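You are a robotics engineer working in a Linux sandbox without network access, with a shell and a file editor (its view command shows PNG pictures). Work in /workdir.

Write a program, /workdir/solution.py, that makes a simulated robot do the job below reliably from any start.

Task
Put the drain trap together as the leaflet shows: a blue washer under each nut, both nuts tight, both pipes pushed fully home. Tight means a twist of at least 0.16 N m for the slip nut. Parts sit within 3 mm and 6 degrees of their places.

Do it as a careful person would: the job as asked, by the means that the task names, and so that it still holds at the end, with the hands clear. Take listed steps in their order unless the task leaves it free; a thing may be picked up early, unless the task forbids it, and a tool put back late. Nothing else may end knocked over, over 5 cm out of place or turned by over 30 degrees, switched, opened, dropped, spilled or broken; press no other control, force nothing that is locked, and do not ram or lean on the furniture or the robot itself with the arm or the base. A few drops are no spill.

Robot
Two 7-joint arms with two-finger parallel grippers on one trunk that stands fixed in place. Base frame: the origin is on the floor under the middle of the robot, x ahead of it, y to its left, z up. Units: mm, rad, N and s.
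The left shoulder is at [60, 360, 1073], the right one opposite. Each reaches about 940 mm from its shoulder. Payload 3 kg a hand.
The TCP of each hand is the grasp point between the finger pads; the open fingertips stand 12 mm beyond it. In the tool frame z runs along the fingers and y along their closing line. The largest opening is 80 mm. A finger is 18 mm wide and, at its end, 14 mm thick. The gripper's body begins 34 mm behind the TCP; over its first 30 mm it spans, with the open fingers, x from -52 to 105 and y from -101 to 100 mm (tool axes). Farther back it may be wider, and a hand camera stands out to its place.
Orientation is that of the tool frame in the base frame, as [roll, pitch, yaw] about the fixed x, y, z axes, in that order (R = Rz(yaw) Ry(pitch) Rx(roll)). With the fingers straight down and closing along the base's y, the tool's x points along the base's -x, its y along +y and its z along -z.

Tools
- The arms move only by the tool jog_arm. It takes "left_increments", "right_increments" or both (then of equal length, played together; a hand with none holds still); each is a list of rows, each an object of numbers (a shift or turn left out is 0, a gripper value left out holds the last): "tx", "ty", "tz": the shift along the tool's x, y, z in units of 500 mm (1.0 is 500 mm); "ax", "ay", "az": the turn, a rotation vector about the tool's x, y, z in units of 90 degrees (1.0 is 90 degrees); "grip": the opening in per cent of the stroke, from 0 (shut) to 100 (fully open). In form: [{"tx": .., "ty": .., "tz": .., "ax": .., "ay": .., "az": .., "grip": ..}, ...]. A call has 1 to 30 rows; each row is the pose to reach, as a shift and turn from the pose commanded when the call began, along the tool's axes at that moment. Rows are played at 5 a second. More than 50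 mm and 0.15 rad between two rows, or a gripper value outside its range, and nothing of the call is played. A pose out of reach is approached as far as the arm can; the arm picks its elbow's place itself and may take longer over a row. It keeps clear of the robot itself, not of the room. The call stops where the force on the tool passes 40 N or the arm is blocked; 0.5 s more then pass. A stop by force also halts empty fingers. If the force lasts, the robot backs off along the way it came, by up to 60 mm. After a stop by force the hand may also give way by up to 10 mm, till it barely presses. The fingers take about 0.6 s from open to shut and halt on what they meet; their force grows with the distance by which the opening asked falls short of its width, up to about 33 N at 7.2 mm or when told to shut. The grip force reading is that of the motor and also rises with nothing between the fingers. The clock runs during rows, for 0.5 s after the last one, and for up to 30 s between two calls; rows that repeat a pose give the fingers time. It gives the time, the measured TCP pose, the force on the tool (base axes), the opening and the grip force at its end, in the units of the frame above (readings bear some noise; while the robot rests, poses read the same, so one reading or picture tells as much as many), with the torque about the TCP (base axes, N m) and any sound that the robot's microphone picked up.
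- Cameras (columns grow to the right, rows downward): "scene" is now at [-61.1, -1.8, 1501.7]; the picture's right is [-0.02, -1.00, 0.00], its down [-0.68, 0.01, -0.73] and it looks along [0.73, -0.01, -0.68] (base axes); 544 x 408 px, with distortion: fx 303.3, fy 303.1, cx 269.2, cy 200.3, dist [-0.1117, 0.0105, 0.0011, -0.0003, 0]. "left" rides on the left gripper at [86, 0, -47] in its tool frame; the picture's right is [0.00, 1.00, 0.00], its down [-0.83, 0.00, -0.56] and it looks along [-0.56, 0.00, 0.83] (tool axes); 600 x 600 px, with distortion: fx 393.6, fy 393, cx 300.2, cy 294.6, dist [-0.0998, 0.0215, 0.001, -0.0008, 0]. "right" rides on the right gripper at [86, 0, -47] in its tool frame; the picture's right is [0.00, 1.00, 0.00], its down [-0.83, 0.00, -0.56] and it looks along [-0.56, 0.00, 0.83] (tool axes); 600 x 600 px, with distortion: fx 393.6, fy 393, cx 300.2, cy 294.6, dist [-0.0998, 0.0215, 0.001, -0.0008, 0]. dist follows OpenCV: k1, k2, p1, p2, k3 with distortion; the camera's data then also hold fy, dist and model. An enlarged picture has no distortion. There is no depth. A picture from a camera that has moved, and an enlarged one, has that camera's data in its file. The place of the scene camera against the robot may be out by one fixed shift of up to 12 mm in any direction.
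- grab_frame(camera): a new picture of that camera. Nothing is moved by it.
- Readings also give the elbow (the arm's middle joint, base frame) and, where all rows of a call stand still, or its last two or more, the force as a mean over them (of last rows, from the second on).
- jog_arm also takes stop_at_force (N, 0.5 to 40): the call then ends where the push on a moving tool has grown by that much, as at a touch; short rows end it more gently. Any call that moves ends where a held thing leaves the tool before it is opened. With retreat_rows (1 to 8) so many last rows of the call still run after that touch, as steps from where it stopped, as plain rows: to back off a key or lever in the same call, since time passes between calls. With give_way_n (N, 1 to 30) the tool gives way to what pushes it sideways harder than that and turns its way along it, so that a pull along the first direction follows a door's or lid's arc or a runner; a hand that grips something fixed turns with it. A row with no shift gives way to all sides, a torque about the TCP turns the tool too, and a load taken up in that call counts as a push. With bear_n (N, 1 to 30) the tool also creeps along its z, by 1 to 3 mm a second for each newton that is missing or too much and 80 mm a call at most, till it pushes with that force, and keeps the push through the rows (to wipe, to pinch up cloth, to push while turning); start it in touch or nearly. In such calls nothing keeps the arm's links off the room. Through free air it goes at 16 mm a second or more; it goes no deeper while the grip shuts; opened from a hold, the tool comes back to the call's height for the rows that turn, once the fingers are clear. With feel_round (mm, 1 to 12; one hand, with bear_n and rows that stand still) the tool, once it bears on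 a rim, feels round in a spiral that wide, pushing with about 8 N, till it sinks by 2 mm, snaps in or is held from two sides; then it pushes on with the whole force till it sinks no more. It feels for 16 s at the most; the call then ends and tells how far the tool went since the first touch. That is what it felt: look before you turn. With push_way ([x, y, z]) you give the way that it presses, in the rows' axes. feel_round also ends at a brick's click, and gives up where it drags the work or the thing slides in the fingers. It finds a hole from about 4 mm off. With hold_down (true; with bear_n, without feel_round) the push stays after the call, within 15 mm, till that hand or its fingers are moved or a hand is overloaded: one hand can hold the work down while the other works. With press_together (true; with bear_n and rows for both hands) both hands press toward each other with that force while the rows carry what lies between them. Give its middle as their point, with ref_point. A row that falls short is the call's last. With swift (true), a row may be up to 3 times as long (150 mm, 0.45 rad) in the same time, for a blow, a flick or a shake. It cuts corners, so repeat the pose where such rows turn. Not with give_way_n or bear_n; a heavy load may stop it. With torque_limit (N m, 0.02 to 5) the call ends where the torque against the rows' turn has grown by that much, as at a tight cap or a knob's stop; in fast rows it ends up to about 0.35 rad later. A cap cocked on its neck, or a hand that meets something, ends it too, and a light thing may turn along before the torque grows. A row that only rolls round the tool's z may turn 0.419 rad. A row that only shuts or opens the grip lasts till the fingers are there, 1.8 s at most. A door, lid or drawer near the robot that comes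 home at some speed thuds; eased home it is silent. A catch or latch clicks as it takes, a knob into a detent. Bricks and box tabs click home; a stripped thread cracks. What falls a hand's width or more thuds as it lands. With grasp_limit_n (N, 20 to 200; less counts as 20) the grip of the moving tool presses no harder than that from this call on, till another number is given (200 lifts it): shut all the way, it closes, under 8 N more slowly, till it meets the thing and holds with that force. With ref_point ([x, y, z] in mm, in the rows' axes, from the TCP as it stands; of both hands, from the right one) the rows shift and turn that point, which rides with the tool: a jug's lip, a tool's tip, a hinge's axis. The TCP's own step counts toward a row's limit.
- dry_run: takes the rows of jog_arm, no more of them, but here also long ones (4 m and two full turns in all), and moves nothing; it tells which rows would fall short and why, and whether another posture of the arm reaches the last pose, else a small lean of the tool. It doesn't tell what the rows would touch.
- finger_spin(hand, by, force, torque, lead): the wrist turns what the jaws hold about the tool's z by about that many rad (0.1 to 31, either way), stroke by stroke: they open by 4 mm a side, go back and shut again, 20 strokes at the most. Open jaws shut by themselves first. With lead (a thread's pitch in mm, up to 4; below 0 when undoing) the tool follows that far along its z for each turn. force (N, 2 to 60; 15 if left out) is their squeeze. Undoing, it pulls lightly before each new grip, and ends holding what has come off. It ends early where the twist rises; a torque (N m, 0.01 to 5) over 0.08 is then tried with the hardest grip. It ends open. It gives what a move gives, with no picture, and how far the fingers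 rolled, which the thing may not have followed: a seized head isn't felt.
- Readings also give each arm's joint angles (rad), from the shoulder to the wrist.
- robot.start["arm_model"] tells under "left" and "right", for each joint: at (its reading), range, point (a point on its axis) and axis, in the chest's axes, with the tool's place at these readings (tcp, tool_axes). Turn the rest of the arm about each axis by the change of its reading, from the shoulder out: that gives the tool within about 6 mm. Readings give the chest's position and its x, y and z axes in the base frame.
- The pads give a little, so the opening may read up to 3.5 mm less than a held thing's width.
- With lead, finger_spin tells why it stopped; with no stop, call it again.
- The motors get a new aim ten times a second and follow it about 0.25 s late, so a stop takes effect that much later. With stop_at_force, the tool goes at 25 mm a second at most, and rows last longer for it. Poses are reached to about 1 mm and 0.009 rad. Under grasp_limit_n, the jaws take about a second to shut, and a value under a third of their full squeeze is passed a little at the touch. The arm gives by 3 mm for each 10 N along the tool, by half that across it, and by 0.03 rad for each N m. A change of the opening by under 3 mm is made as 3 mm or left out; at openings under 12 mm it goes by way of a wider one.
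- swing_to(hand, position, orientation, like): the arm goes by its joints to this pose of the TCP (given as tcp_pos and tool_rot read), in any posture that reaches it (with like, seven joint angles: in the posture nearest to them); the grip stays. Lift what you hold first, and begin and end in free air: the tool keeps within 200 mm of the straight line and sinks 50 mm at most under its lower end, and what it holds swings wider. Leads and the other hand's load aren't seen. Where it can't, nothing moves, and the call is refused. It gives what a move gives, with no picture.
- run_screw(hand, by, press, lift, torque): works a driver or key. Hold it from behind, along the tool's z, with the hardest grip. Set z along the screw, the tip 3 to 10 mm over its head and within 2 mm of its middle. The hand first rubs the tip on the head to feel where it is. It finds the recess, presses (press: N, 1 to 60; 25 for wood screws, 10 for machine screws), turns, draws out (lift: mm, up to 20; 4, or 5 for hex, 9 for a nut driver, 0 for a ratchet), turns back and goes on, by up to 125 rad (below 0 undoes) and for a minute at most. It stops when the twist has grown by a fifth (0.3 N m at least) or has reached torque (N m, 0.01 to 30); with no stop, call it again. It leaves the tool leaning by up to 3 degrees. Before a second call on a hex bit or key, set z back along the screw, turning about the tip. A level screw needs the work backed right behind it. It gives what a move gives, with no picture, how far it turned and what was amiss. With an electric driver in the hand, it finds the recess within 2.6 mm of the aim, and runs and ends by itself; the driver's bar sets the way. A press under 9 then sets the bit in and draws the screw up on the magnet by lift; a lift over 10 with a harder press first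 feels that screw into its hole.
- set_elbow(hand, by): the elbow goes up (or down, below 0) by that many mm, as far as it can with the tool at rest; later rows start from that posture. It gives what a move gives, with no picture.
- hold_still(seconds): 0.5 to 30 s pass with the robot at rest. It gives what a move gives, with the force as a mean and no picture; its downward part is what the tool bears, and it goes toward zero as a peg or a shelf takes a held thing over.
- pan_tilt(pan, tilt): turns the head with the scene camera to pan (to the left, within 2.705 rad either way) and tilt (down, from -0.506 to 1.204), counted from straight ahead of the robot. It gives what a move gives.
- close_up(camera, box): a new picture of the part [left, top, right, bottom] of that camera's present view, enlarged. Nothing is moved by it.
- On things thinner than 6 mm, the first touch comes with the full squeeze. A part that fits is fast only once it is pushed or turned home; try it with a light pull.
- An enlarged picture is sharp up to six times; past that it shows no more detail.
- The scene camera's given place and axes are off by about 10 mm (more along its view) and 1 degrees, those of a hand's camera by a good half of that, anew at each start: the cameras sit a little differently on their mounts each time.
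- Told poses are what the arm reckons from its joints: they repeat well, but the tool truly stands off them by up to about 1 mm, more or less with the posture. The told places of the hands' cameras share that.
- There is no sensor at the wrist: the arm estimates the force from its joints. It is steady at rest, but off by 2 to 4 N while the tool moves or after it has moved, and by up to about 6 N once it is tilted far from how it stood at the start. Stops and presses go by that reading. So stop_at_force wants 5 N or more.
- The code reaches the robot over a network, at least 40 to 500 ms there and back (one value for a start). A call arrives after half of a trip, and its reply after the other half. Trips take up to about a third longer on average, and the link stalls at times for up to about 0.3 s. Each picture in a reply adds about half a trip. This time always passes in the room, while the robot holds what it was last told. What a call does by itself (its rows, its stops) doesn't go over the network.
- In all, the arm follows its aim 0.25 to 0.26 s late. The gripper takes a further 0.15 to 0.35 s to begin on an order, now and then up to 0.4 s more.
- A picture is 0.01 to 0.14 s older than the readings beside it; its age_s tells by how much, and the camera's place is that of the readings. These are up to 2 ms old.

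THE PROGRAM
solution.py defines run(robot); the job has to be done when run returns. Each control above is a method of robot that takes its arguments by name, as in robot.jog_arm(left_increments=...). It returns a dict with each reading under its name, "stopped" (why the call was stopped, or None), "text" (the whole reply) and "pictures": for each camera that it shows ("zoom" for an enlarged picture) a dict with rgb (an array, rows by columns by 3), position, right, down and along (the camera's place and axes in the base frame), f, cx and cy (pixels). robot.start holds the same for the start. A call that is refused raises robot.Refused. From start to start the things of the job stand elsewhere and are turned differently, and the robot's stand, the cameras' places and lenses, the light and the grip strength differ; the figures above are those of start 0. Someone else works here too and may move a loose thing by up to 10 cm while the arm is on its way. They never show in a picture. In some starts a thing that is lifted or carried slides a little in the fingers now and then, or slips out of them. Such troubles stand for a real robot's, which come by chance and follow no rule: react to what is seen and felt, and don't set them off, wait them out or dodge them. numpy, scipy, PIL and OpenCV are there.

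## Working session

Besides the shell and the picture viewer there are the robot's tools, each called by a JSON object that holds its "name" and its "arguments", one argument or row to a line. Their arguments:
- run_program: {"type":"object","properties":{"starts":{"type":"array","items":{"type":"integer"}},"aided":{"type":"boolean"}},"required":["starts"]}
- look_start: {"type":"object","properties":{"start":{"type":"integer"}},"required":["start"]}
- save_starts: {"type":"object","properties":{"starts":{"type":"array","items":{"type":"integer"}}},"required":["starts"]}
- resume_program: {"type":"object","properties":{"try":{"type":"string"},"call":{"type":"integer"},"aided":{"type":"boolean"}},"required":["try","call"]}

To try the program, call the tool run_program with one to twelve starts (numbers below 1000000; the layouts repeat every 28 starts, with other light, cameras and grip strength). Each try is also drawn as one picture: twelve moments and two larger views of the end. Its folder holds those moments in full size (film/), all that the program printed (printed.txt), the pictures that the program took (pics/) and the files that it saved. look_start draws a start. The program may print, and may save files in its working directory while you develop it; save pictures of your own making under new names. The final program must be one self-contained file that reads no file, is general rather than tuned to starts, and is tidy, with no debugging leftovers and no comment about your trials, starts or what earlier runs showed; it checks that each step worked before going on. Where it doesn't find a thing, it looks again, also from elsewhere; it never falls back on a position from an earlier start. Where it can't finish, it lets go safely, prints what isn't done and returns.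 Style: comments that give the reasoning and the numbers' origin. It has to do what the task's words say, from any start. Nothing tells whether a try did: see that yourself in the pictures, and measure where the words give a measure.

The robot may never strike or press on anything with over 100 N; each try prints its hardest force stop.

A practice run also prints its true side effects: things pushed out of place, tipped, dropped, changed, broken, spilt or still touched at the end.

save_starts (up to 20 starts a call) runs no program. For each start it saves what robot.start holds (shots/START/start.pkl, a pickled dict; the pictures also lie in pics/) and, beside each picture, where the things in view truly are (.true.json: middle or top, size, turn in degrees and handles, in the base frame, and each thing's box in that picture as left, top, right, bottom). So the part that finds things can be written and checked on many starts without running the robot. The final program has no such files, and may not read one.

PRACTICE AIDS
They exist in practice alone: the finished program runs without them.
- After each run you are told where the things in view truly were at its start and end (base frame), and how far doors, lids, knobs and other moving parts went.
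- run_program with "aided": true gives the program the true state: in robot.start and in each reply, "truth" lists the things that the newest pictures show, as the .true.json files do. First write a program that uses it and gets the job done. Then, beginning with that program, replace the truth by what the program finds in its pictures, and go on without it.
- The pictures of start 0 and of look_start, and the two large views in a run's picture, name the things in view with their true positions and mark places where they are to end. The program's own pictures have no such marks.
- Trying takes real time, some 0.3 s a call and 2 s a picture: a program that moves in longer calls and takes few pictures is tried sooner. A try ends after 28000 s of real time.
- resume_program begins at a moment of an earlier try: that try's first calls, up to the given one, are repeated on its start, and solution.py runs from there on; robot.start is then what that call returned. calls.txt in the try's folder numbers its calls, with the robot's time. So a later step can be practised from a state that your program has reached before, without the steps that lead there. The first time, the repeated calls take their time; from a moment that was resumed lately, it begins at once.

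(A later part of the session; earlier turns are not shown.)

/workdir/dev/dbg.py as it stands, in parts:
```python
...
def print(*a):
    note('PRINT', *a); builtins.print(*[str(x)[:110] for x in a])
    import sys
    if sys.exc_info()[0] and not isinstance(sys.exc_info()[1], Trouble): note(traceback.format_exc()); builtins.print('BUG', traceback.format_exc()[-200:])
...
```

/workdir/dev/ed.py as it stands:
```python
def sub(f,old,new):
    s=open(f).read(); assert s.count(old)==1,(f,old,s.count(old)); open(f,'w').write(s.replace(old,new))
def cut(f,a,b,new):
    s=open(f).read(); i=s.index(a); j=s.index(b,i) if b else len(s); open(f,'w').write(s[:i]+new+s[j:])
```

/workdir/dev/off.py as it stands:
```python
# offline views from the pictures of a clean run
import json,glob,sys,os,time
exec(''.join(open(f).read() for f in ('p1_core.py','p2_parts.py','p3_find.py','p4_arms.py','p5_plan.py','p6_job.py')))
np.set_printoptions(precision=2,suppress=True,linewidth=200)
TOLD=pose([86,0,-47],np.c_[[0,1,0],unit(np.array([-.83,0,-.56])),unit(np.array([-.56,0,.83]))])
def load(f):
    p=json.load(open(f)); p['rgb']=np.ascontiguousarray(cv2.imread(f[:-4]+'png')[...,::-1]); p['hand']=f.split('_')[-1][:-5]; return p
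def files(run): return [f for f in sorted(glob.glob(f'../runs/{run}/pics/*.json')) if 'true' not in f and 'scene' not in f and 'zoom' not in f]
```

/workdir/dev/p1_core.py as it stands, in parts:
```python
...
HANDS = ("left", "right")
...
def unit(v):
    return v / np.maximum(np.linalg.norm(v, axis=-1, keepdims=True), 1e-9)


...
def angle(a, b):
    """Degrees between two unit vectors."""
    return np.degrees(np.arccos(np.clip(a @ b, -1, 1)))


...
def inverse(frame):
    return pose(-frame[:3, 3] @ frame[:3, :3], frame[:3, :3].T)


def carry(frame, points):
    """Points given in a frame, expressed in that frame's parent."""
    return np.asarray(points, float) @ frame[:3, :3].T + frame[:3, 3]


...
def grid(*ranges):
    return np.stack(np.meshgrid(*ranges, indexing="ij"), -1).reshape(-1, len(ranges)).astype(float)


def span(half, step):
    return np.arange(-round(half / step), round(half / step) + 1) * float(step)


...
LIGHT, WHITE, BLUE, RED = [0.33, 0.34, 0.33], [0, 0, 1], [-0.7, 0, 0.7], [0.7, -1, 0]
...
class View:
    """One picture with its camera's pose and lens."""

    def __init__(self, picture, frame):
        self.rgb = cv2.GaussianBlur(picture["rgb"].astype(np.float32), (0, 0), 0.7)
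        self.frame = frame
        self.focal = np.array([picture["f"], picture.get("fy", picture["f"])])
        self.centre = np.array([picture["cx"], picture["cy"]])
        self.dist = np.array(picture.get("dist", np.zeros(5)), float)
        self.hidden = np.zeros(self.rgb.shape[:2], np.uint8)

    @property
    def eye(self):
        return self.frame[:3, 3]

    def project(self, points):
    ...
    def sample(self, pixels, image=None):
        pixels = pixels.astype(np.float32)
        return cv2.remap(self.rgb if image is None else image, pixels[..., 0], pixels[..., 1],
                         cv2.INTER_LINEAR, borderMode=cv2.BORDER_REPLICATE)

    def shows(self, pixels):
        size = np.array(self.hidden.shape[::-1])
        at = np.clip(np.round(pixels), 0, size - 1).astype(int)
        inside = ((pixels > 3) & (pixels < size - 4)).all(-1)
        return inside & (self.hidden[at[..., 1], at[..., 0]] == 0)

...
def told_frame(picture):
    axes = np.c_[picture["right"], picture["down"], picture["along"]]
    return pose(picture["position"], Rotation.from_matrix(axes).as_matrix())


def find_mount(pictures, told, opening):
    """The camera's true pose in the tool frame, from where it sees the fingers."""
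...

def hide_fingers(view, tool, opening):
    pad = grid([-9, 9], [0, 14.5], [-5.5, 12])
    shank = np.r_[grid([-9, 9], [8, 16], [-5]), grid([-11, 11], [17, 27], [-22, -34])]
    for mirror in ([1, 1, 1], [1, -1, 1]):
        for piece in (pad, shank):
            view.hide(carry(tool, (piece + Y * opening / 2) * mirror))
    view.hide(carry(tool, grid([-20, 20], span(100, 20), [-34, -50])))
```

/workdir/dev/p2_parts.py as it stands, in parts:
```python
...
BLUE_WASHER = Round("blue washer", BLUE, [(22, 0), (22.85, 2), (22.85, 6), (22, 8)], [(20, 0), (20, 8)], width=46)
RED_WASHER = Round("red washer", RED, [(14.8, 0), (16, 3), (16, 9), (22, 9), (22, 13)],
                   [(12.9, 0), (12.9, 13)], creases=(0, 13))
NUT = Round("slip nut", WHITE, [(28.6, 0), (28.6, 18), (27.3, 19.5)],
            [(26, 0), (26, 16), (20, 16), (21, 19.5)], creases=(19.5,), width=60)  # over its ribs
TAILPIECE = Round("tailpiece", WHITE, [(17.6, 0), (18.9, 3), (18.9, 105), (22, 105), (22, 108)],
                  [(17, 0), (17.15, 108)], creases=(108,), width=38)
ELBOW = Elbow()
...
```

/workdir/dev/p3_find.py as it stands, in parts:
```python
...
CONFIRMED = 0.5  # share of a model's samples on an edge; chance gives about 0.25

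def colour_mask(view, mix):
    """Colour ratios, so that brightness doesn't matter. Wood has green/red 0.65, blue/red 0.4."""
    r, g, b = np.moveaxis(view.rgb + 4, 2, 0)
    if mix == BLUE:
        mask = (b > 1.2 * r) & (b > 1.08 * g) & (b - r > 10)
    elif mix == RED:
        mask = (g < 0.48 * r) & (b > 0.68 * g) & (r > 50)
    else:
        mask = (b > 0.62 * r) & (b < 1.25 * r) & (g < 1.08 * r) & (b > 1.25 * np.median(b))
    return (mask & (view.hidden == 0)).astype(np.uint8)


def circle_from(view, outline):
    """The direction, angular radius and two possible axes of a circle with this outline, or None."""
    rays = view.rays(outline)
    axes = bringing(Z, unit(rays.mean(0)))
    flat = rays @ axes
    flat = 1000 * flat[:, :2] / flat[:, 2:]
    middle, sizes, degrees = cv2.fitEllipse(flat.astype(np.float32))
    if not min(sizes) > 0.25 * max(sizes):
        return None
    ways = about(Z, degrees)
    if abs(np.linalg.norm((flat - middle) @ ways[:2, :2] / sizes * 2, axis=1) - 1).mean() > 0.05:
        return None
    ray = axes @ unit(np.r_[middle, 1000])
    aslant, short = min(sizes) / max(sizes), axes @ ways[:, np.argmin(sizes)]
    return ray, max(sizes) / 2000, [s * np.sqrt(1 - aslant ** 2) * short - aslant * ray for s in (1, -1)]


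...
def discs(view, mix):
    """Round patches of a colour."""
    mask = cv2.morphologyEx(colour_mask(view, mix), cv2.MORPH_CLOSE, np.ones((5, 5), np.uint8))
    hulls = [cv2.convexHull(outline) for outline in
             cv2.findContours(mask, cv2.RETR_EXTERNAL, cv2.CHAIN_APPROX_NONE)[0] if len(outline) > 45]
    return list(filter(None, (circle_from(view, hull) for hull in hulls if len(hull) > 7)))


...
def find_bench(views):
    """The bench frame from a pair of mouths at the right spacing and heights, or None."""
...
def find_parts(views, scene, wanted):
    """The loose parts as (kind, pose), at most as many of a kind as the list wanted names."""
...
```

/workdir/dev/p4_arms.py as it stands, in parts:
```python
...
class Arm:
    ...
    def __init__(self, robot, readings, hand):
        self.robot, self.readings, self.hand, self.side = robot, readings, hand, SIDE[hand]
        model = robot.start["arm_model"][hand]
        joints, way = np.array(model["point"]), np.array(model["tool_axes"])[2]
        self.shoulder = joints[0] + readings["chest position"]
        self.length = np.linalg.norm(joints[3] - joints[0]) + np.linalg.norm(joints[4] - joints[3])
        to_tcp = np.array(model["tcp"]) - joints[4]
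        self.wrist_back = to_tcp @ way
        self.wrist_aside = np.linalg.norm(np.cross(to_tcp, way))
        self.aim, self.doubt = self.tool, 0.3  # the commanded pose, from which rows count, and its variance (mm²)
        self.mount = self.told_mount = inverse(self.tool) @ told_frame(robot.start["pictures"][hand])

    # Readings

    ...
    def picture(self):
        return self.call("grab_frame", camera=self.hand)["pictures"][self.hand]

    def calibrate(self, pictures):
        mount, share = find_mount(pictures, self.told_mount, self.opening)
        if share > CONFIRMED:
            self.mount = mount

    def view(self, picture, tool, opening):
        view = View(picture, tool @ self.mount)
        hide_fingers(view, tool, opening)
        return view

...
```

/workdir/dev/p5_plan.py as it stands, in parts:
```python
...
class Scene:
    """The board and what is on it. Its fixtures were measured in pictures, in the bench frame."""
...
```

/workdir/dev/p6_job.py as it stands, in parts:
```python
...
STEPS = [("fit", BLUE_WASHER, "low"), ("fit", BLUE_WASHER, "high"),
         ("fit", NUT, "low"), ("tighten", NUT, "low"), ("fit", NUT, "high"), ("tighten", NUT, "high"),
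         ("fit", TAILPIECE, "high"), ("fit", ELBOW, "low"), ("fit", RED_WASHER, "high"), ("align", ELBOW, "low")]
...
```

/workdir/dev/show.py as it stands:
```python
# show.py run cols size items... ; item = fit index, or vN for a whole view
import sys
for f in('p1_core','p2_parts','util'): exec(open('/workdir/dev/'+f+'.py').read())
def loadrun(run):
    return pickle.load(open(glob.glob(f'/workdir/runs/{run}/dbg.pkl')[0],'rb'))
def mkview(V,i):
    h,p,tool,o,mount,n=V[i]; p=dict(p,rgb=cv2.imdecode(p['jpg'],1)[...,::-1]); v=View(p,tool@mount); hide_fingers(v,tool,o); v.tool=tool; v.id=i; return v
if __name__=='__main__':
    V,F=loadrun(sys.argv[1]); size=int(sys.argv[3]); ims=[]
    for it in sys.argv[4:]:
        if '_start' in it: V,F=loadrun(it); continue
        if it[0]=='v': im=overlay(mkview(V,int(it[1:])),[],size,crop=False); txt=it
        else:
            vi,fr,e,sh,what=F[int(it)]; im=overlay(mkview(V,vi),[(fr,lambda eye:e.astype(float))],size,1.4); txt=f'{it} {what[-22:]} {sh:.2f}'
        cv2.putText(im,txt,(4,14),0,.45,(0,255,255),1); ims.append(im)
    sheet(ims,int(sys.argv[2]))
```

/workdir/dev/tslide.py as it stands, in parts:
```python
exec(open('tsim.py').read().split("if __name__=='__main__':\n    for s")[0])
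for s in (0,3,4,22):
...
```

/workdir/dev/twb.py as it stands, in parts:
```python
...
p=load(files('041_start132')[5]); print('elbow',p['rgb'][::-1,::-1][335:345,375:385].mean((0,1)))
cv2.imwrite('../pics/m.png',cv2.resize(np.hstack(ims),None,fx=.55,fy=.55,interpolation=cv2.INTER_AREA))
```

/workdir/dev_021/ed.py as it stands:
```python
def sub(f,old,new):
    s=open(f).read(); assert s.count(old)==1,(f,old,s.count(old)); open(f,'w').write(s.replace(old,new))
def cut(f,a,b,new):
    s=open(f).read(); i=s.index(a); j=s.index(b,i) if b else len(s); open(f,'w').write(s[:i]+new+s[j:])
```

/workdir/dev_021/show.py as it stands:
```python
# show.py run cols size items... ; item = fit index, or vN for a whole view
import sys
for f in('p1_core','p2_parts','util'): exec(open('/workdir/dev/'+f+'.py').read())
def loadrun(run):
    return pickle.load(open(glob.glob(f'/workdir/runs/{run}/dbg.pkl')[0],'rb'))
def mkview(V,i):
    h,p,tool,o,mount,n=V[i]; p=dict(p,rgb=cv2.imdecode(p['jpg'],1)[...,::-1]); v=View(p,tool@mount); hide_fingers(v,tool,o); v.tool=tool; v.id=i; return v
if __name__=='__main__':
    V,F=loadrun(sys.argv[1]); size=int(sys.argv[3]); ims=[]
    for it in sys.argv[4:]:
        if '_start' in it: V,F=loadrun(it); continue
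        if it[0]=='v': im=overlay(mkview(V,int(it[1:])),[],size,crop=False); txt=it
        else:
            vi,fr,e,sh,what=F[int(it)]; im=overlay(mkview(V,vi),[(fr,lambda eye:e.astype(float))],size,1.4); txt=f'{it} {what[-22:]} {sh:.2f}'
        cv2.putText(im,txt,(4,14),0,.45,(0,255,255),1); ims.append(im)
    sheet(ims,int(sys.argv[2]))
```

View /workdir/pics/m.png

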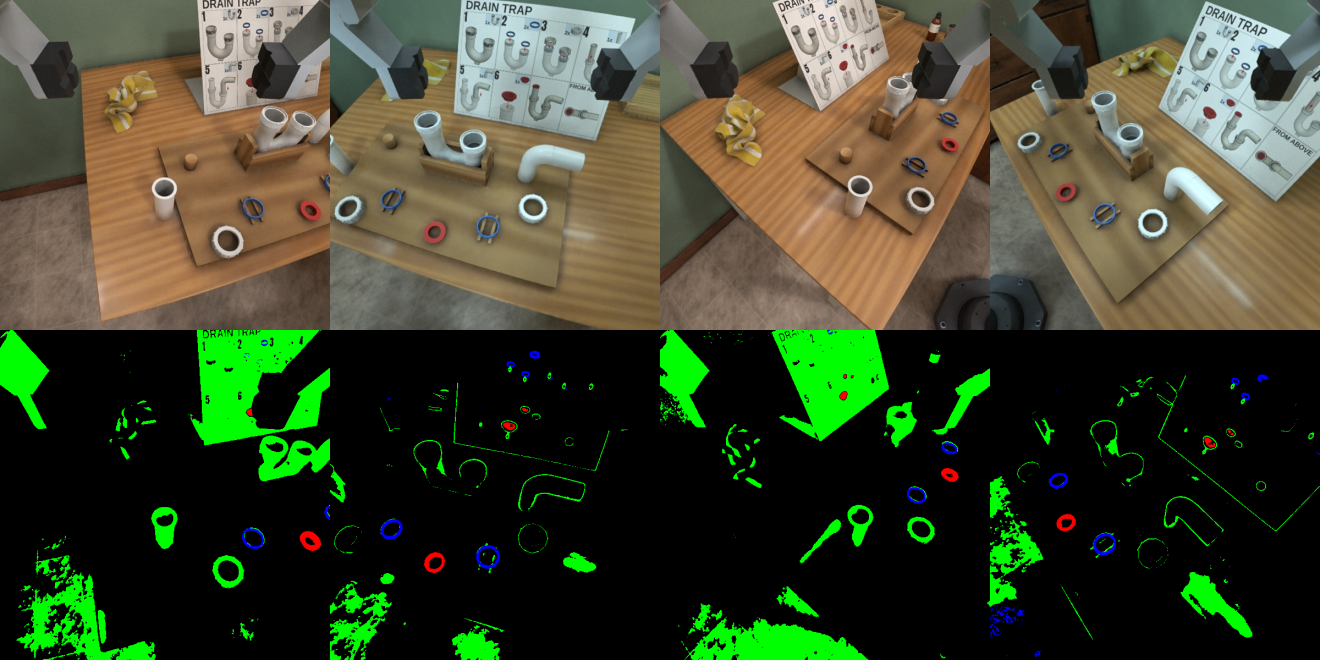

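```bash
cd /workdir/dev; cat > twb2.py <<'E'
exec(open('off.py').read()); import pickle
runs={}
for r in sorted(os.listdir('../runs')):
    if '_start' in r and len(files(r))>12: runs[int(r.split('start')[1])]=r
out={}
for s,r in sorted(runs.items()):
    fs=files(r)[:8]; ps=[load(f) for f in fs]
    if abs(ps[2]['position'][2]-1187)>5 or abs(ps[2]['position'][0]-537)>8: print('skip',r); continue
    d={}
    for h in HANDS:
        mine=[p for p in ps if p['hand']==h][:3]
        d[h]=find_mount(mine,TOLD,79.9)
    out[s]=(r,d)
pickle.dump(out,open('mounts.pkl','wb')); print(len(out), sorted(round(d[h][1],2) for r,d in out.values() for h in HANDS)[:12])
E
time OMP_NUM_THREADS=1 python3 twb2.py; cat ../shots/20/pics/*scene*.true.json | head -c 900
```

```text
105 [np.float64(0.88), np.float64(0.88), np.float64(0.89), np.float64(0.89), np.float64(0.89), np.float64(0.89), np.float64(0.89), np.float64(0.9), np.float64(0.9), np.float64(0.9), np.float64(0.9), np.float64(0.91)]
{"time_s": 0.0, "things": [{"name": "slip washer", "centre": [668.0, 25.0, 770.0], "size": [46.0, 46.0, 8.0], "yaw": -90.0, "tilt": 0, "foot_top_z": [766.0, 774.0], "box": [250, 208, 262, 217]}, {"name": "slip washer", "centre": [668.0, -195.0, 770.0], "size": [46.0, 46.0, 8.0], "yaw": -90.0, "tilt": 0, "foot_top_z": [766.0, 774.0], "box": [308, 207, 319, 216]}, {"name": "flanged tailpiece", "centre": [722.0, 203.0, 794.0], "size": [44.0, 44.0, 108.0], "yaw": -166.0, "tilt": 0, "foot_top_z": [740.0, 848.0], "box": [203, 185, 217, 212]}, {"name": "outlet elbow", "centre": [813.0, -285.0, 815.0], "size": [114.0, 38.0, 116.0], "yaw": -90.0, "tilt": 3, "foot_top_z": [753.0, 876.0], "box": [315, 166, 348, 192]}, {"name": "flange washer", "centre": [628.0, -96.0, 764.0], "size": [44.0, 44.0, 13.0], "yaw": -80.0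, "tilt": 0, "foot_top_z": [758.0, 771.0], "box": [283, 215, 294, 224]}, {"name": "s
real	1m57.215s
user	1m55.070s
sys	0m7.469s
```

```bash
cd /workdir/dev; cat >> off.py <<'E'
import pickle
MOUNTS=pickle.load(open('mounts.pkl','rb')) if os.path.exists('mounts.pkl') else {}
def truth(s):
    T={}
    for f in glob.glob(f'../shots/{s%28}/pics/*.true.json'):
        for t in json.load(open(f))['things']: T[(t['name'],tuple(t['centre']))]=t
    return list(T.values())
def mk(p,mount,o=79.9):
    tool=told_frame(p)@inverse(TOLD); v=View(p,tool@mount); hide_fingers(v,tool,o); return v
E
cat > twb3.py <<'E'
exec(open('off.py').read())
rows=[];ims=[]
t=np.linspace(.15,.85,8)[:,None]
one=np.concatenate([np.array([x,8.6,-6.5])*(1-t)+np.array([x,17.7,-22])*t for x in (-6,-3,0,3,6)])+Y*40
SH=np.r_[one,one*[1,-1,1]]
for s,(r,d) in MOUNTS.items():
    ps=[load(f) for f in files(r)[:8]]; y0=[t for t in truth(s) if 'elbow' in t['name']][0]['centre'][1]+200
    for h in HANDS:
        mine=[p for p in ps if p['hand']==h][1:]; m=d[h][0]
        F=[];W=[];B=[];E=[];M=[]
        for p in mine:
            v=View(p,m); F.append(v.sample(v.project(SH)[None])[0]); M.append(np.median(v.rgb.reshape(-1,3)[::7],0))
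            if len(ims)<4:
                im=p['rgb'][...,::-1].copy()
                for q in v.project(SH): cv2.circle(im,tuple(int(x) for x in q),2,(0,0,255),-1)
                ims.append(im[::-1,::-1][:300])
            v=mk(p,m)
            for L,pts in ((W,grid(793+span(8,4),y0+np.r_[span(8,4)+45,span(8,4)-45],[845,850,855])),(B,grid([600,700,740],y0+span(240,20),[758])),(E,grid(813+span(6,3),y0-160-np.arange(30,85,5),[852]))):
                at=v.project(pts); L.append(v.sample(at[None])[0][v.shows(at)])
        def ratio(L):
            c=np.concatenate(L)+1; return np.r_[np.median(c[:,1:]/c[:,:1],0),np.median(c[:,0])] if len(c) else [np.nan]*3
        rows.append(np.r_[s,h=='right',ratio(F),ratio(W),ratio(B),ratio(E),ratio([M])])
R=np.array(rows); np.save('wb.npy',R)
cv2.imwrite('../pics/m.png',np.vstack([np.hstack(ims[:2]),np.hstack(ims[2:])]))
q=lambda x:np.nanpercentile(x,[0,2,16,50,84,98,100])
N=dict(finger=2,bend=5,board=8,elbow=11,median=14)
for n,i in N.items(): print(n,'g/r',q(R[:,i]),'b/r',q(R[:,i+1]),'r',q(R[:,i+2]).round())
for ref in ('finger','bend','board','median'):
    for n,i in N.items():
        if n!=ref: print(n,'/',ref,'g/r',q(R[:,i]/R[:,N[ref]]),'b/r',q(R[:,i+1]/R[:,N[ref]+1]))
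E
OMP_NUM_THREADS=1 python3 twb3.py
```

```text
finger g/r [0.85 0.9  0.93 0.96 0.99 1.03 1.19] b/r [0.7  0.78 0.83 0.88 0.93 0.99 1.21] r [ 77.  87.  97. 111. 127. 141. 151.]
bend g/r [0.79 0.84 0.87 0.9  0.93 0.96 1.11] b/r [0.63 0.68 0.74 0.78 0.83 0.88 1.09] r [ 94. 125. 140. 155. 174. 194. 210.]
board g/r [0.63 0.67 0.69 0.72 0.74 0.77 0.89] b/r [0.35 0.39 0.42 0.44 0.47 0.5  0.63] r [ 97. 122. 138. 150. 166. 181. 191.]
elbow g/r [0.9  0.91 0.95 0.97 1.   1.02 1.16] b/r [0.78 0.82 0.87 0.92 0.97 1.   1.17] r [144. 200. 222. 244. 255. 256. 256.]
median g/r [0.64 0.68 0.71 0.73 0.76 0.8  0.88] b/r [0.38 0.4  0.44 0.47 0.51 0.55 0.64] r [ 99. 119. 132. 148. 165. 178. 186.]
bend / finger g/r [0.9  0.91 0.92 0.93 0.94 0.95 0.97] b/r [0.83 0.85 0.87 0.89 0.91 0.93 0.95]
board / finger g/r [0.72 0.73 0.74 0.75 0.75 0.76 0.77] b/r [0.47 0.48 0.49 0.5  0.52 0.53 0.53]
elbow / finger g/r [0.97 0.97 0.99 1.01 1.03 1.08 1.1 ] b/r [0.95 0.97 1.   1.03 1.08 1.16 1.2 ]
median / finger g/r [0.73 0.74 0.75 0.76 0.77 0.8  0.82] b/r [0.49 0.49 0.51 0.54 0.56 0.59 0.61]
finger / bend g/r [1.03 1.05 1.06 1.07 1.08 1.1  1.11] b/r [1.05 1.07 1.1  1.12 1.15 1.18 1.2 ]
board / bend g/r [0.77 0.78 0.79 0.8  0.81 0.82 0.82] b/r [0.53 0.54 0.55 0.57 0.58 0.6  0.6 ]
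elbow / bend g/r [1.03 1.04 1.06 1.08 1.11 1.15 1.17] b/r [1.07 1.08 1.12 1.16 1.23 1.3  1.36]
median / bend g/r [0.78 0.78 0.8  0.81 0.83 0.87 0.89] b/r [0.55 0.56 0.58 0.6  0.62 0.67 0.7 ]
finger / board g/r [1.3  1.32 1.33 1.34 1.36 1.37 1.38] b/r [1.88 1.89 1.93 1.98 2.04 2.08 2.13]
bend / board g/r [1.22 1.22 1.24 1.25 1.27 1.28 1.3 ] b/r [1.67 1.68 1.72 1.77 1.81 1.85 1.89]
elbow / board g/r [1.3  1.32 1.33 1.35 1.38 1.45 1.48] b/r [1.85 1.96 2.   2.05 2.12 2.27 2.4 ]
median / board g/r [0.99 0.99 1.   1.02 1.04 1.09 1.11] b/r [0.99 1.01 1.03 1.06 1.1  1.18 1.23]
finger / median g/r [1.22 1.24 1.3  1.32 1.34 1.36 1.36] b/r [1.64 1.69 1.79 1.86 1.96 2.02 2.05]
bend / median g/r [1.13 1.15 1.21 1.23 1.25 1.27 1.28] b/r [1.44 1.48 1.61 1.66 1.72 1.8  1.83]
board / median g/r [0.9  0.92 0.97 0.99 1.   1.01 1.01] b/r [0.81 0.85 0.91 0.94 0.97 0.99 1.01]
elbow / median g/r [1.22 1.24 1.3  1.33 1.36 1.41 1.47] b/r [1.68 1.74 1.86 1.94 2.02 2.18 2.39]
```

View /workdir/pics/m.png

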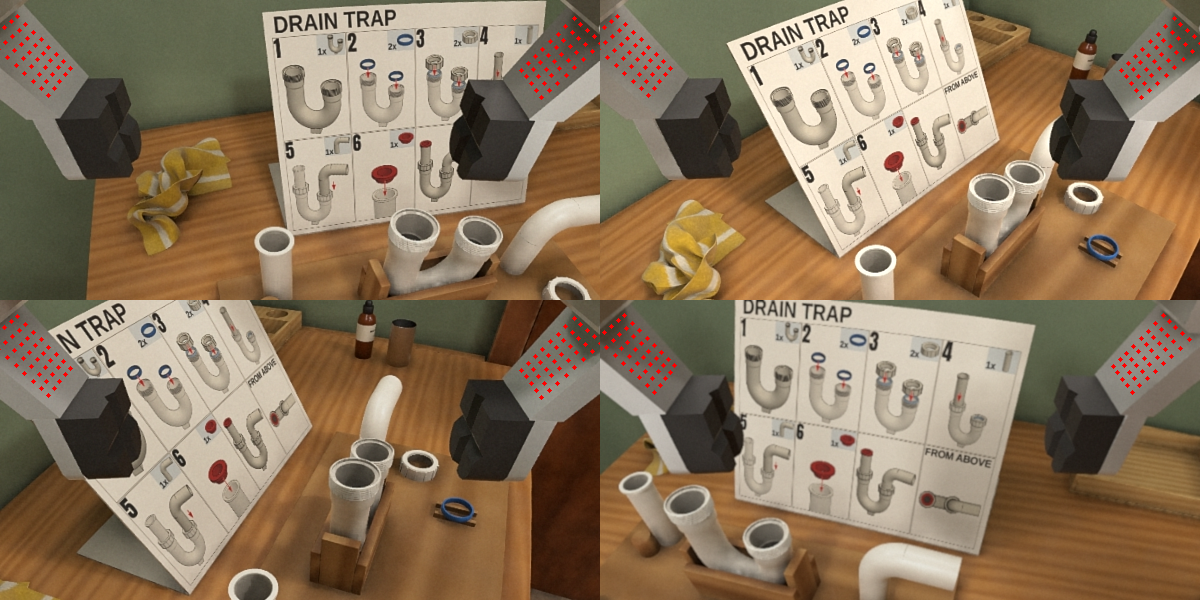

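```bash
cd /workdir/dev; grep -c gains p1_core.py p3_find.py p4_arms.py; cat x_noise.py; python3 - <<'E'
import numpy as np
np.set_printoptions(precision=2,suppress=True,linewidth=200)
R=np.load('wb.npy')
for c in (2,3,10):
    o=np.argsort(R[:,c]); print(R[o[:3]][:,[0,1,2,3,4,10]]); print(R[o[-4:]][:,[0,1,2,3,4,10]])
E
```

```text
p1_core.py:0
p3_find.py:0
p4_arms.py:0

def run(robot):
    job = Job(robot); arm = job.arms[0]
    np.set_printoptions(precision=2, suppress=True, linewidth=200)
    arm.move(pose([700, 150, 1100], attitude(-20, 5)))
    true = [arm.aim]
    out = open('log.txt', 'w')
    def go(z, rep=1, **k):
        t = pose([780, 60, z], attitude(-20, 5))
        tools = arm.route([t], step=18)
        r = arm.call('jog_arm', left_increments=arm.rows(tools + tools[-1:] * rep), **k)
        arm.aim = t
        print(z, rep, k, arm.tool[:3, 3] - t[:3, 3], np.degrees(rotation_vector(arm.tool @ inverse(t))), r['left_elbow'], r['time'], file=out)
    for z in (1040, 1020, 1004, 1002, 1002, 1002, 1000, 1002, 1000, 998): go(z)
    for z in (1040, 1020, 1004, 1002, 1002, 1000): go(z, 5)
    for z in (1004, 1002, 1000, 998, 996, 994): go(z, 1, stop_at_force=7)
[[ 22.     1.     0.85   0.7  132.29 172.75]
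 [136.     0.     0.85   0.75 128.82 168.68]
 [133.     1.     0.89   0.79 120.61 158.92]]
[[ 69.     1.     1.05   0.99  93.87 122.64]
 [ 17.     0.     1.06   1.    99.01 138.25]
 [ 19.     1.     1.07   1.02 100.72 136.76]
 [132.     1.     1.19   1.21  87.98 121.88]]
[[ 22.     1.     0.85   0.7  132.29 172.75]
 [136.     0.     0.85   0.75 128.82 168.68]
 [  7.     1.     0.91   0.78  99.75 132.75]]
[[ 17.     0.     1.06   1.    99.01 138.25]
 [ 24.     0.     1.01   1.01 121.02 152.67]
 [ 19.     1.     1.07   1.02 100.72 136.76]
 [132.     1.     1.19   1.21  87.98 121.88]]
[[ 11.     0.     0.99   0.92  77.08  97.49]
 [ 12.     0.     0.96   0.89  85.74 106.57]
 [109.     0.     0.98   0.94  91.55 119.47]]
[[ 72.     1.     0.99   0.9  118.92 181.81]
 [ 10.     1.     0.92   0.84 135.66 187.02]
 [116.     0.     0.91   0.84 141.31 188.89]
 [ 70.     1.     0.93   0.83 129.38 190.72]]
```

```bash
cd /workdir/dev; python3 - <<'E'
from ed import *
sub('p1_core.py','''    """One picture with its camera's pose and lens."""

    def __init__(self, picture, frame):
        self.rgb = cv2.GaussianBlur(picture["rgb"].astype(np.float32), (0, 0), 0.7)
        self.frame = frame
''','''    """One picture with its camera's pose, lens and white balance."""

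    def __init__(self, picture, frame, gains=1.0):
        self.rgb = cv2.GaussianBlur(picture["rgb"].astype(np.float32), (0, 0), 0.7)
        self.frame, self.gains = frame, gains
''')
sub('p1_core.py','''def hide_fingers(view, tool, opening):''','''def find_gains(pictures, mount, opening):
    """The factors on red, green and blue that take out the cast of camera and light: the fingers' shanks are grey."""
    shank = (np.linspace((0, 10, -9), (0, 16.3, -19.5), 8) + span(6, 3)[:, None, None] * X) + Y * opening / 2
    points = np.r_[shank, shank * [1, -1, 1]]
    views = [View(picture, mount) for picture in pictures]
    colours = np.reshape([view.sample(view.project(points)) + 1 for view in views], (-1, 3))
    grey = np.median(unit(colours), 0)
    return grey.max() / grey


def hide_fingers(view, tool, opening):''')
cut('p3_find.py','def colour_mask(','def circle_from(','''def colour_mask(view, mix):
    """Ratios of the balanced colours, so that brightness doesn't matter. Wood has green/red 0.75, blue/red 0.5."""
    r, g, b = np.moveaxis(np.minimum(view.rgb * view.gains, 255) + 4, 2, 0)  # an overexposed white stays white
    if mix == BLUE:
        mask = (b > 1.36 * r) & (b > 1.18 * g) & (b - r > 15)
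    elif mix == RED:
        mask = (g < 0.5 * r) & (b > 0.74 * g) & (r > 50)
    else:
        mask = (b > 0.7 * r) & (b < 1.4 * r) & (g < 1.12 * r) & (b > 1.25 * np.median(b))
    return (mask & (view.hidden == 0)).astype(np.uint8)


''')
sub('p4_arms.py','''told_frame(robot.start["pictures"][hand])
''','''told_frame(robot.start["pictures"][hand])
        self.gains = np.ones(3)
''')
sub('p4_arms.py','''            self.mount = mount
''','''            self.mount = mount
        self.gains = find_gains(pictures, self.mount, self.opening)
''')
sub('p4_arms.py','View(picture, tool @ self.mount)','View(picture, tool @ self.mount, self.gains)')
E
cat > tstress.py <<'E'
# the first look and survey, offline, on spoiled pictures
exec(open('off.py').read())
NAMES={'slip washer':BLUE_WASHER,'flange washer':RED_WASHER,'slip nut':NUT,'flanged tailpiece':TAILPIECE,'outlet elbow':ELBOW}
rng=np.random.default_rng(0)
def spoil(p,gain=(1,1,1),blur=0,noise=0,sat=1,gamma=1):
    a=p['rgb'].astype('f4')
    if blur: a=cv2.GaussianBlur(a,(0,0),blur)
    m=a.mean(2,keepdims=True); a=np.maximum(m+sat*(a-m),0); a=255*(a/255)**gamma
    a=a*np.array(gain)+noise*rng.standard_normal(a.shape)
    return dict(p,rgb=np.clip(a+.5,0,255).astype('u1'))
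CASES=dict(plain={},cold=dict(gain=(.75,1,1.25)),warm=dict(gain=(1.25,1,.72)),green=dict(gain=(.85,1.2,.85)),pink=dict(gain=(1.15,.85,1.15)),
  dark=dict(gain=(.45,)*3,noise=2),bright=dict(gain=(1.55,)*3),blur=dict(blur=1.6),grain=dict(noise=12),pale=dict(sat=.65),haze=dict(gamma=.65))
def trial(s,case):
    ps=[spoil(load(f),**CASES[case]) for f in files(MOUNTS[s][0])[:16]]; t0=time.time()
    n=next((i for i,p in enumerate(ps) if p['position'][2]<1090),16); ps=ps[:n]; cal={}; sh=[]
    for h in HANDS:
        mine=[p for p in ps if p['hand']==h][:3]; m,share=find_mount(mine,TOLD,79.9); sh.append(share)
        if share<CONFIRMED: m=TOLD
        cal[h]=m,find_gains(mine,m,79.9)
    V=[]
    for p in ps[2:]: V.append(mk(p,cal[p['hand']][0])); V[-1].gains=cal[p['hand']][1]
    bench=find_bench(V[:4])
    if bench is None: return print(s,case,'NO BENCH',np.array(sh),flush=True)
    sc=Scene(bench); wanted=[k for a,k,_ in STEPS if a=='fit']
    found=find_parts(V[:6],sc,wanted)
    if len(found)<7 and len(V)>6: found=find_parts(V,sc,wanted)
    miss=[t['name'] for t in truth(s) if t['name'] in NAMES and not any(k is NAMES[t['name']] and np.linalg.norm(carry(f,k.middle)-t['centre'])<(22 if k is ELBOW else 7) for k,f in found)]
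    print(s,case,np.array(sh),len(V),len(found),'MISS %s'%miss if miss else 'ok','%.0fs'%(time.time()-t0),flush=True)
    return V,sc
if __name__=='__main__':
    for a in sys.argv[1:]:
        case,ss=a.split(':')
        for s in (eval('sorted(MOUNTS)[%s]'%ss.replace('/',':')) if '/' in ss else map(int,ss.split(','))): trial(s,case)
E
export OMP_NUM_THREADS=1; timeout 500 python3 tstress.py plain:132,22 cold:113 warm:113 green:113 pink:113 > o1.txt 2>&1 & timeout 500 python3 tstress.py dark:113 bright:113 blur:113 grain:113 pale:113 haze:113 > o2.txt 2>&1; wait; cat o1.txt o2.txt
```

```text
132 plain [0.95 0.92] 14 7 ok 29s
22 plain [0.94 0.95] 6 7 ok 28s
113 cold [0.98 0.89] 6 7 ok 30s
113 warm [0.99 0.89] 6 7 ok 26s
113 green [0.98 0.9 ] 6 7 ok 28s
113 pink [0.99 0.9 ] 6 7 ok 28s
113 dark [0.95 0.85] 6 7 ok 25s
113 bright [0.99 0.93] 6 7 ok 31s
113 blur [0.96 0.87] 6 7 ok 27s
113 grain [1.   0.94] 6 7 ok 32s
113 pale [0.98 0.89] 6 6 MISS ['flange washer'] 27s
113 haze [0.99 0.89] 6 6 MISS ['flange washer'] 26s
```

```bash
cd /workdir/dev; cat > tred.py <<'E'
exec(open('tstress.py').read().split("if __name__")[0])
M=dict(old=lambda r,g,b:(g<.5*r)&(b>.74*g)&(r>50),
 h1=lambda r,g,b:(g<.7*r)&(g-b<.22*(r-b))&(r>50),
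 h2=lambda r,g,b:(g<.66*r)&(g-b<.2*(r-b))&(r>35),
 h3=lambda r,g,b:(g<.75*r)&(g-b<.25*(r-b))&(r-g>15),
 bold=lambda r,g,b:(b>1.36*r)&(b>1.18*g)&(b-r>15),
 b1=lambda r,g,b:(b>1.25*r)&(b>1.12*g)&(b-r>12))
cur=[None]
def colour_mask(view,mix):
    return (cur[0](*view.chan)&(view.hidden==0)).astype('u1')
for case in sys.argv[1:]:
  hits=collections.defaultdict(list); false=collections.Counter()
  for s in sorted(MOUNTS)[-28 if case!='plain' else 0:]:
    r,d=MOUNTS[s]; ps=[spoil(load(f),**CASES[case]) for f in files(r)[:8]]; T=truth(s)
    G={h:find_gains([p for p in ps if p['hand']==h][:3],d[h][0],79.9) for h in HANDS}
    V=[mk(p,d[p['hand']][0]) for p in ps[2:]]
    for v,p in zip(V,ps[2:]): v.chan=np.ascontiguousarray(np.moveaxis(np.minimum(v.rgb*G[p['hand']].astype('f4'),255)+4,2,0))
    for n,m in M.items():
        cur[0]=m; D=[discs(v,RED) for v in V]; false[n]+=sum(map(len,D))
        for t in T:
            if t['name']==('slip washer' if n[0]=='b' else 'flange washer'):
                c=np.array(t['centre']); k=sum(any(np.linalg.norm(v.eye+ray*22.5/size-c)<45 and angle(ray,unit(c-v.eye))<1.5 for ray,size,_ in dd) for v,dd in zip(V,D)); hits[n].append(k); false[n]-=k
  for n in M: print(case,n,np.bincount(hits[n],minlength=7),'false',false[n],flush=True)
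E
export OMP_NUM_THREADS=1; python3 tred.py plain dark bright grain > o1.txt 2>&1 & python3 tred.py pale haze blur cold warm pink > o2.txt 2>&1; wait; cat o1.txt o2.txt
```

```text
plain old [ 0  0  3  5 16 16 65] false 507
plain h1 [ 0  0  0  4 18 15 68] false 649
plain h2 [ 0  0  0  5 19 13 68] false 631
plain h3 [ 0  0  0  4 18 12 71] false 682
plain bold [  0   0   0   0   0  32 178] false 84
plain b1 [  0   0   0   0   0  34 176] false 107
dark old [ 0  0  1  1  5  2 19] false 130
dark h1 [ 0  0  0  1  6  2 19] false 175
dark h2 [ 0  0  0  2  4  4 18] false 165
dark h3 [ 0  0  0  1  4  5 18] false 184
dark bold [ 0  0  0  0  0 11 45] false 24
dark b1 [ 0  0  0  0  0 10 46] false 28
bright old [ 0  0  3  4  1  7 13] false 149
bright h1 [ 0  0  0  3  4  3 18] false 171
bright h2 [ 0  0  0  3  4  3 18] false 167
bright h3 [ 0  0  1  1  4  4 18] false 179
bright bold [ 0  0  0  0  0  9 47] false 26
bright b1 [ 0  0  0  0  0 10 46] false 26
grain old [ 0  0  1  1  5  4 17] false 425
grain h1 [11 10  4  3  0  0  0] false 823
grain h2 [6 3 4 8 5 2 0] false 717
grain h3 [21  6  1  0  0  0  0] false 1742
grain bold [ 0  0  0  0  0 11 45] false 37
grain b1 [ 0  0  0  0  0 10 46] false 53
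pale old [28  0  0  0  0  0  0] false 135
pale h1 [ 0  0  0  1  5  4 18] false 152
pale h2 [ 0  0  0  2  5  4 17] false 142
pale h3 [ 0  0  1  1  5  2 19] false 164
pale bold [ 0  0  0  0  0 12 44] false 13
pale b1 [ 0  0  0  0  0 10 46] false 18
haze old [26  2  0  0  0  0  0] false 124
haze h1 [ 0  0  0  2  6  2 18] false 156
haze h2 [ 0  0  1  3  4  3 17] false 146
haze h3 [ 0  0  0  1  6  4 17] false 168
haze bold [ 0  0  0  0  0 12 44] false 18
haze b1 [ 0  0  0  0  0  9 47] false 24
blur old [ 0  0  1  3  2  4 18] false 76
blur h1 [ 0  0  0  1  5  3 19] false 161
blur h2 [ 0  0  0  2  5  2 19] false 147
blur h3 [ 0  0  0  2  4  3 19] false 181
blur bold [ 0  0  0  0  0 11 45] false 10
blur b1 [ 0  0  0  0  0 10 46] false 17
cold old [ 0  0  1  1  6  3 17] false 136
cold h1 [ 0  0  0  1  6  4 17] false 175
cold h2 [ 0  0  0  2  5  3 18] false 167
cold h3 [ 0  0  0  1  5  3 19] false 185
cold bold [ 0  0  0  0  0  9 47] false 25
cold b1 [ 0  0  0  0  0  9 47] false 32
warm old [ 0  0  1  2  5  3 17] false 136
warm h1 [ 0  0  0  1  6  3 18] false 174
warm h2 [ 0  0  0  1  6  2 19] false 168
warm h3 [ 0  0  0  1  5  3 19] false 183
warm bold [ 0  0  0  0  0  9 47] false 27
warm b1 [ 0  0  0  0  0  9 47] false 26
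pink old [ 0  0  1  1  6  3 17] false 137
pink h1 [ 0  0  0  1  6  3 18] false 175
pink h2 [ 0  0  0  2  5  4 17] false 167
pink h3 [ 0  0  0  1  5  3 19] false 184
pink bold [ 0  0  0  0  0  8 48] false 25
pink b1 [ 0  0  0  0  0  9 47] false 27
```

```bash
cd /workdir/dev; python3 - <<'E'
from ed import *
sub('tred.py',"    return (cur[0](*view.chan)&(view.hidden==0)).astype('u1')","    return cv2.medianBlur((cur[0](*view.chan)&(view.hidden==0)).astype('u1'),3)")
sub('tred.py',"h3=lambda r,g,b:(g<.75*r)&(g-b<.25*(r-b))&(r-g>15)","h3=lambda r,g,b:(g<.65*r)&(g-b<.18*(r-b))&(r-g>20)")
sub('tstress.py',"pale=dict","murk=dict(gain=(.55,)*3,noise=7),pale=dict")
E
export OMP_NUM_THREADS=1; python3 tred.py plain dark grain > o1.txt 2>&1 & python3 tred.py pale haze blur bright murk > o2.txt 2>&1; wait; cat o1.txt o2.txt
cat > tq.py <<'E'
exec(open('off.py').read())
N=[]
for s,(r,d) in MOUNTS.items():
    for f in files(r)[2:4]:
        p=load(f); a=p['rgb'].astype('f4'); res=a-cv2.blur(a,(3,3)); N.append((s,np.median(abs(res))*1.48/.94,np.percentile(abs(cv2.Laplacian(cv2.GaussianBlur(a[...,1],(0,0),.7),5)),99.5)/np.median(a[...,1])))
N=np.array(N); print(np.percentile(N[:,1:],[0,1,5,50,95,99,100],axis=0).T)
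E
python3 tq.py
```

```text
plain old [ 0  0  3  8 16 13 65] false 489
plain h1 [ 0  0  0  5 17 16 67] false 641
plain h2 [ 0  0  0  6 17 16 66] false 619
plain h3 [ 0  0  2  7 15 14 67] false 617
plain bold [  0   0   0   0   0  33 177] false 62
plain b1 [  0   0   0   0   0  35 175] false 72
dark old [ 0  0  1  1  4  3 19] false 123
dark h1 [ 0  0  0  1  6  2 19] false 165
dark h2 [ 0  0  0  2  5  3 18] false 162
dark h3 [ 0  0  0  3  5  3 17] false 160
dark bold [ 0  0  0  0  2  9 45] false 24
dark b1 [ 0  0  0  0  0 10 46] false 18
grain old [ 0  0  1  4  3  3 17] false 141
grain h1 [ 0  0  2  3 11  4  8] false 441
grain h2 [ 0  0  1  2  8  5 12] false 389
grain h3 [ 0  0  1  3  2  5 17] false 263
grain bold [ 0  0  0  0  1 11 44] false 21
grain b1 [ 0  0  0  0  0  8 48] false 23
pale old [28  0  0  0  0  0  0] false 116
pale h1 [ 0  0  0  2  6  3 17] false 145
pale h2 [ 0  0  1  1  4  5 17] false 135
pale h3 [ 0  0  2  1  4  3 18] false 132
pale bold [ 0  0  0  0  1 11 44] false 11
pale b1 [ 0  0  0  0  0 10 46] false 18
haze old [28  0  0  0  0  0  0] false 84
haze h1 [ 0  0  0  2  6  3 17] false 150
haze h2 [ 0  0  1  3  4  3 17] false 136
haze h3 [ 0  1  1  4  3  4 15] false 140
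haze bold [ 0  0  0  0  1 11 44] false 12
haze b1 [ 0  0  0  0  0  9 47] false 15
blur old [ 0  0  1  4  2  3 18] false 70
blur h1 [ 0  0  0  1  5  3 19] false 159
blur h2 [ 0  0  0  2  5  2 19] false 139
blur h3 [ 0  0  1  3  3  5 16] false 137
blur bold [ 0  0  0  0  0 12 44] false 10
blur b1 [ 0  0  0  0  0 10 46] false 14
bright old [ 0  0  4  3  3  7 11] false 142
bright h1 [ 0  0  0  3  4  3 18] false 172
bright h2 [ 0  0  0  3  4  3 18] false 162
bright h3 [ 0  0  1  5  1  4 17] false 165
bright bold [ 0  0  0  0  0  9 47] false 14
bright b1 [ 0  0  0  0  0 10 46] false 29
murk old [ 0  0  1  2  6  3 16] false 119
murk h1 [0 0 1 3 8 8 8] false 180
murk h2 [ 0  0  0  2  8  6 12] false 225
murk h3 [ 0  0  1  1  5  5 16] false 169
murk bold [ 0  0  0  0  1  9 46] false 18
murk b1 [ 0  0  0  0  1  8 47] false 20
[[0.7  0.87 0.87 1.4  2.27 2.45 2.45]
 [0.22 0.22 0.25 0.41 0.57 0.62 0.63]]
```

```bash
cd /workdir/dev; python3 - <<'E'
from ed import *
cut('p3_find.py','def colour_mask(','def circle_from(','''def colour_mask(view, mix):
    """Ratios of the balanced colours, so that brightness doesn't matter. Wood has green/red 0.75, blue/red 0.5."""
    r, g, b = np.moveaxis(np.minimum(view.rgb * view.gains, 255) + 4, 2, 0)  # an overexposed white stays white
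    if mix == BLUE:
        mask = (b > 1.25 * r) & (b > 1.12 * g) & (b - r > 12)
    elif mix == RED:  # its green is as low as its blue, while that of wood lies halfway up to the red
        mask = (g < 0.66 * r) & (g - b < 0.2 * (r - b)) & (r > 35)
    else:
        mask = (b > 0.7 * r) & (b < 1.4 * r) & (g < 1.12 * r) & (b > 1.25 * np.median(b))
    return cv2.medianBlur((mask & (view.hidden == 0)).astype(np.uint8), 3)  # against the grain's specks


''')
E
cat tf4.py; cat tf10.py; cat tf9.py | head -30
```

```text
exec(open('tf2.py').read().split("if __name__=='__main__':\n  for")[0])
def state(run,n=None):
    S=pickle.load(open(f'../runs/{run}/states.pkl','rb')); st=S[max(k for k in S if n is None or k<=n)]
    sc=Scene(st['bench']); sc.stacks={w:[Part(KIND[k],f) for k,f in s] for w,s in st['stacks'].items()}
    return sc,[KIND[k] for a,k,w in st['todo'] if a=='fit']
def show(parts): return ' '.join(k.name[:3]+str(carry(f,k.middle).round().astype(int).tolist())+('' if f[2,2]>.99 else 't%.0f'%angle(f[:3,2],Z)) for k,f in parts)
if __name__=='__main__':
  for a in sys.argv[1:]:
    run,k=a.split(':'); V,sc,ids=getrun(run); I=[i for i in ids if len(i)==4 or i[0]==2 and len(i)==6][int(k)]
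    wanted=[BLUE_WASHER]*2+[NUT]*2+[TAILPIECE,ELBOW,RED_WASHER]
    if I[0]>2 and os.path.exists(f'../runs/{run}/states.pkl'): sc,wanted=state(run,V[I[0]][5])
    t=time.time(); P=find_parts([mkview(V,i) for i in I],sc,wanted); print(a,len(P),len(wanted),'%.0fs'%(time.time()-t),show(P),flush=True)
exec(open('tf4.py').read().split("if __name__=='__main__':\n  for a")[0])
for a in sys.argv[1:]:
    run=a.split(':')[0]; V,sc,ids=getrun(run); L=open(f'../runs/{run}/log.txt').read()
    for I in [i for i in ids if len(i)==4 and i[0]>2 and (':' not in a or str(i[0]) in a.split(':')[1:])]:
        sc,wanted=state(run,V[I[0]][5]); views=[mkview(V,i) for i in I]; kind=wanted[0]
        if kind in PIPES.values(): continue
        pre=L[:L.index('find_parts '+str(I))]; tr=re.findall(r'TRUE (?:slip|flange) '+('nut' if kind is NUT else 'washer')+r' (\[.*?\]) yaw \S+ (tilt \d+)',pre)[-1:]
        out=[]; t=time.time()
        for w in sc.stacks:
            s,f=lodged(views,sc,kind,w); out.append('%s %.2f %s'%(w,s,show([(kind,f)])+' rests%d'%rests(kind,f,sc,7) if s else ''))
        print(run[4:],I[0],tr,out,'%.0fs'%(time.time()-t),flush=True)
exec(open('tf4.py').read().split("if __name__=='__main__':\n  for a")[0])
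for run in sys.argv[1:]:
    try: V,sc,ids=getrun(run)
    except Exception as e: continue
    L=open(f'../runs/{run}/log.txt').read(); blk=L[L.index('find_parts'):].split('\n')[1:9]
    old={m[1]:np.array(list(map(float,m[2].split()))) for l in blk for m in [re.match(r'     (tailpiece|outlet elbow) \[(.*?)\]',l)] if m}
    views=[mkview(V,i) for i in ids[0]]; t=time.time(); P=find_parts(views,sc,[TAILPIECE,ELBOW])
    new={k.name:(carry(f,k.middle),f) for k,f in P}
    print(run,' '.join('%s:%s'%(n[0],'MISSING(old %s)'%(n in old) if n not in new else 'NEW' if n not in old else '%.1f%s'%(np.linalg.norm(new[n][0]-old[n]),'L' if new[n][1][2,2]<.5 else '')) for n in('tailpiece','outlet elbow')),'%.0fs'%(time.time()-t),end='; ',flush=True)
```

```bash
cd /workdir/dev; export OMP_NUM_THREADS=1; python3 tstress.py plain:0//2 > o1.txt 2>&1 & python3 tstress.py plain:1//2 > o2.txt 2>&1; wait; cat o1.txt o2.txt | grep -c ok; cat o1.txt o2.txt | grep -v ok
```

```text
Still running in the background as job /tmp/bash_jobs.1000/631e64eccaef (pid 11991).
```

```bash
cd /workdir/dev; cat o1.txt o2.txt | grep -c ok; cat o1.txt o2.txt | grep -v ok; cat tf2.py | head -20; ls ../runs/*/states.pkl | cut -d/ -f3 | tr '\n' ' '
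```

```text
99
10 plain [0.97 0.93] 6 7 MISS ['flange washer'] 24s
7 plain [0.96 0.95] 6 7 MISS ['flange washer'] 23s
import sys,time,re
exec(open('show.py').read().split("if __name__")[0])
for f in('p3_find','p4_arms','p5_plan'): exec(open(f+'.py').read())
KIND={k.name:k for k in(MOUTH,BLUE_WASHER,RED_WASHER,NUT,TAILPIECE,ELBOW)}
def getrun(run):
    V,F=loadrun(run); L=open(f'../runs/{run}/log.txt').read()
    m=re.findall(r'bench .*array\(\[(.*?)\]\), array\(\[(.*?)\]',L)[0]
    sc=Scene(pose(eval(m[0]),rotation(np.radians(eval(m[1])))))
    ids=[eval(x) for x in re.findall(r'find_parts (\[.*?\])',L)]
    return V,sc,ids
if __name__=='__main__':
  for run in('022_start12','022_start14'):
    V,sc,ids=getrun(run); views=[mkview(V,i) for i in [i for i in ids if len(i)==6][-1]]
    for g in pipe_guesses(ELBOW,views,sc.bench):
        print(carry(g,ELBOW.middle),g[:3,0],end=' ')
        for loose,re_ in (([6,6,6,8,8,8],(9,7,5,4)),([15]*3+[25]*3,(16,16,12,12,9,7,5,4)),([15]*3+[25]*3,(24,20,16,12,9,7,5,4))):
            f,sh=fit(views,ELBOW.edges,g,loose,re_,ELBOW.middle); print('| %.2f %.2f'%(sh,confirm(views,ELBOW.edges,f,ELBOW.middle)[0]),end=' ')
        print(carry(f,ELBOW.middle),f[:3,1])
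017_start0 017_start1 017_start10 019_start10 019_start16 019_start17 019_start2 019_start21 019_start22 019_start3 019_start5 019_start6 019_start7 019_start8 019_start9 020_start10 020_start11 020_start12 020_start13 020_start14 020_start15 020_start18 020_start19 020_start2 020_start20 020_start6 020_start9 021_start0 021_start1 021_start10 021_start2 021_start21 021_start23 021_start24 021_start25 021_start26 021_start27 021_start4 021_start6 023_start29 023_start30 023_start31 023_start33 023_start34 023_start35 023_start36 023_start37 023_start38 023_start39 023_start40 023_start53 024_start31 024_start33 024_start34 024_start37 024_start41 024_start42 024_start43 024_start44 024_start45 024_start46 024_start47 024_start48 026_start33 026_start37 026_start46 026_start48 026_start49 026_start50 026_start51 026_start52 026_start54 026_start55 026_start56 026_start60 028_start38 028_start41 028_start42 028_start43 028_start44 028_start45 028_start47 028_start48 028_start49 028_start51 028_start55 028_start56 029_start29 029_start30 029_start31 029_start33 029_start34 029_start35 029_start36 029_start37 029_start38 029_start39 029_start40 029_start53 030_start30 030_start31 030_start32 030_start35 030_start38 030_start39 030_start41 030_start43 030_start46 030_start50 030_start53 030_start54 031_start31 031_start32 031_start38 031_start41 031_start43 031_start46 031_start50 031_start54 033_start103 033_start106 033_start108 033_start112 038_start0 038_start108 039_start0 039_start108 
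```

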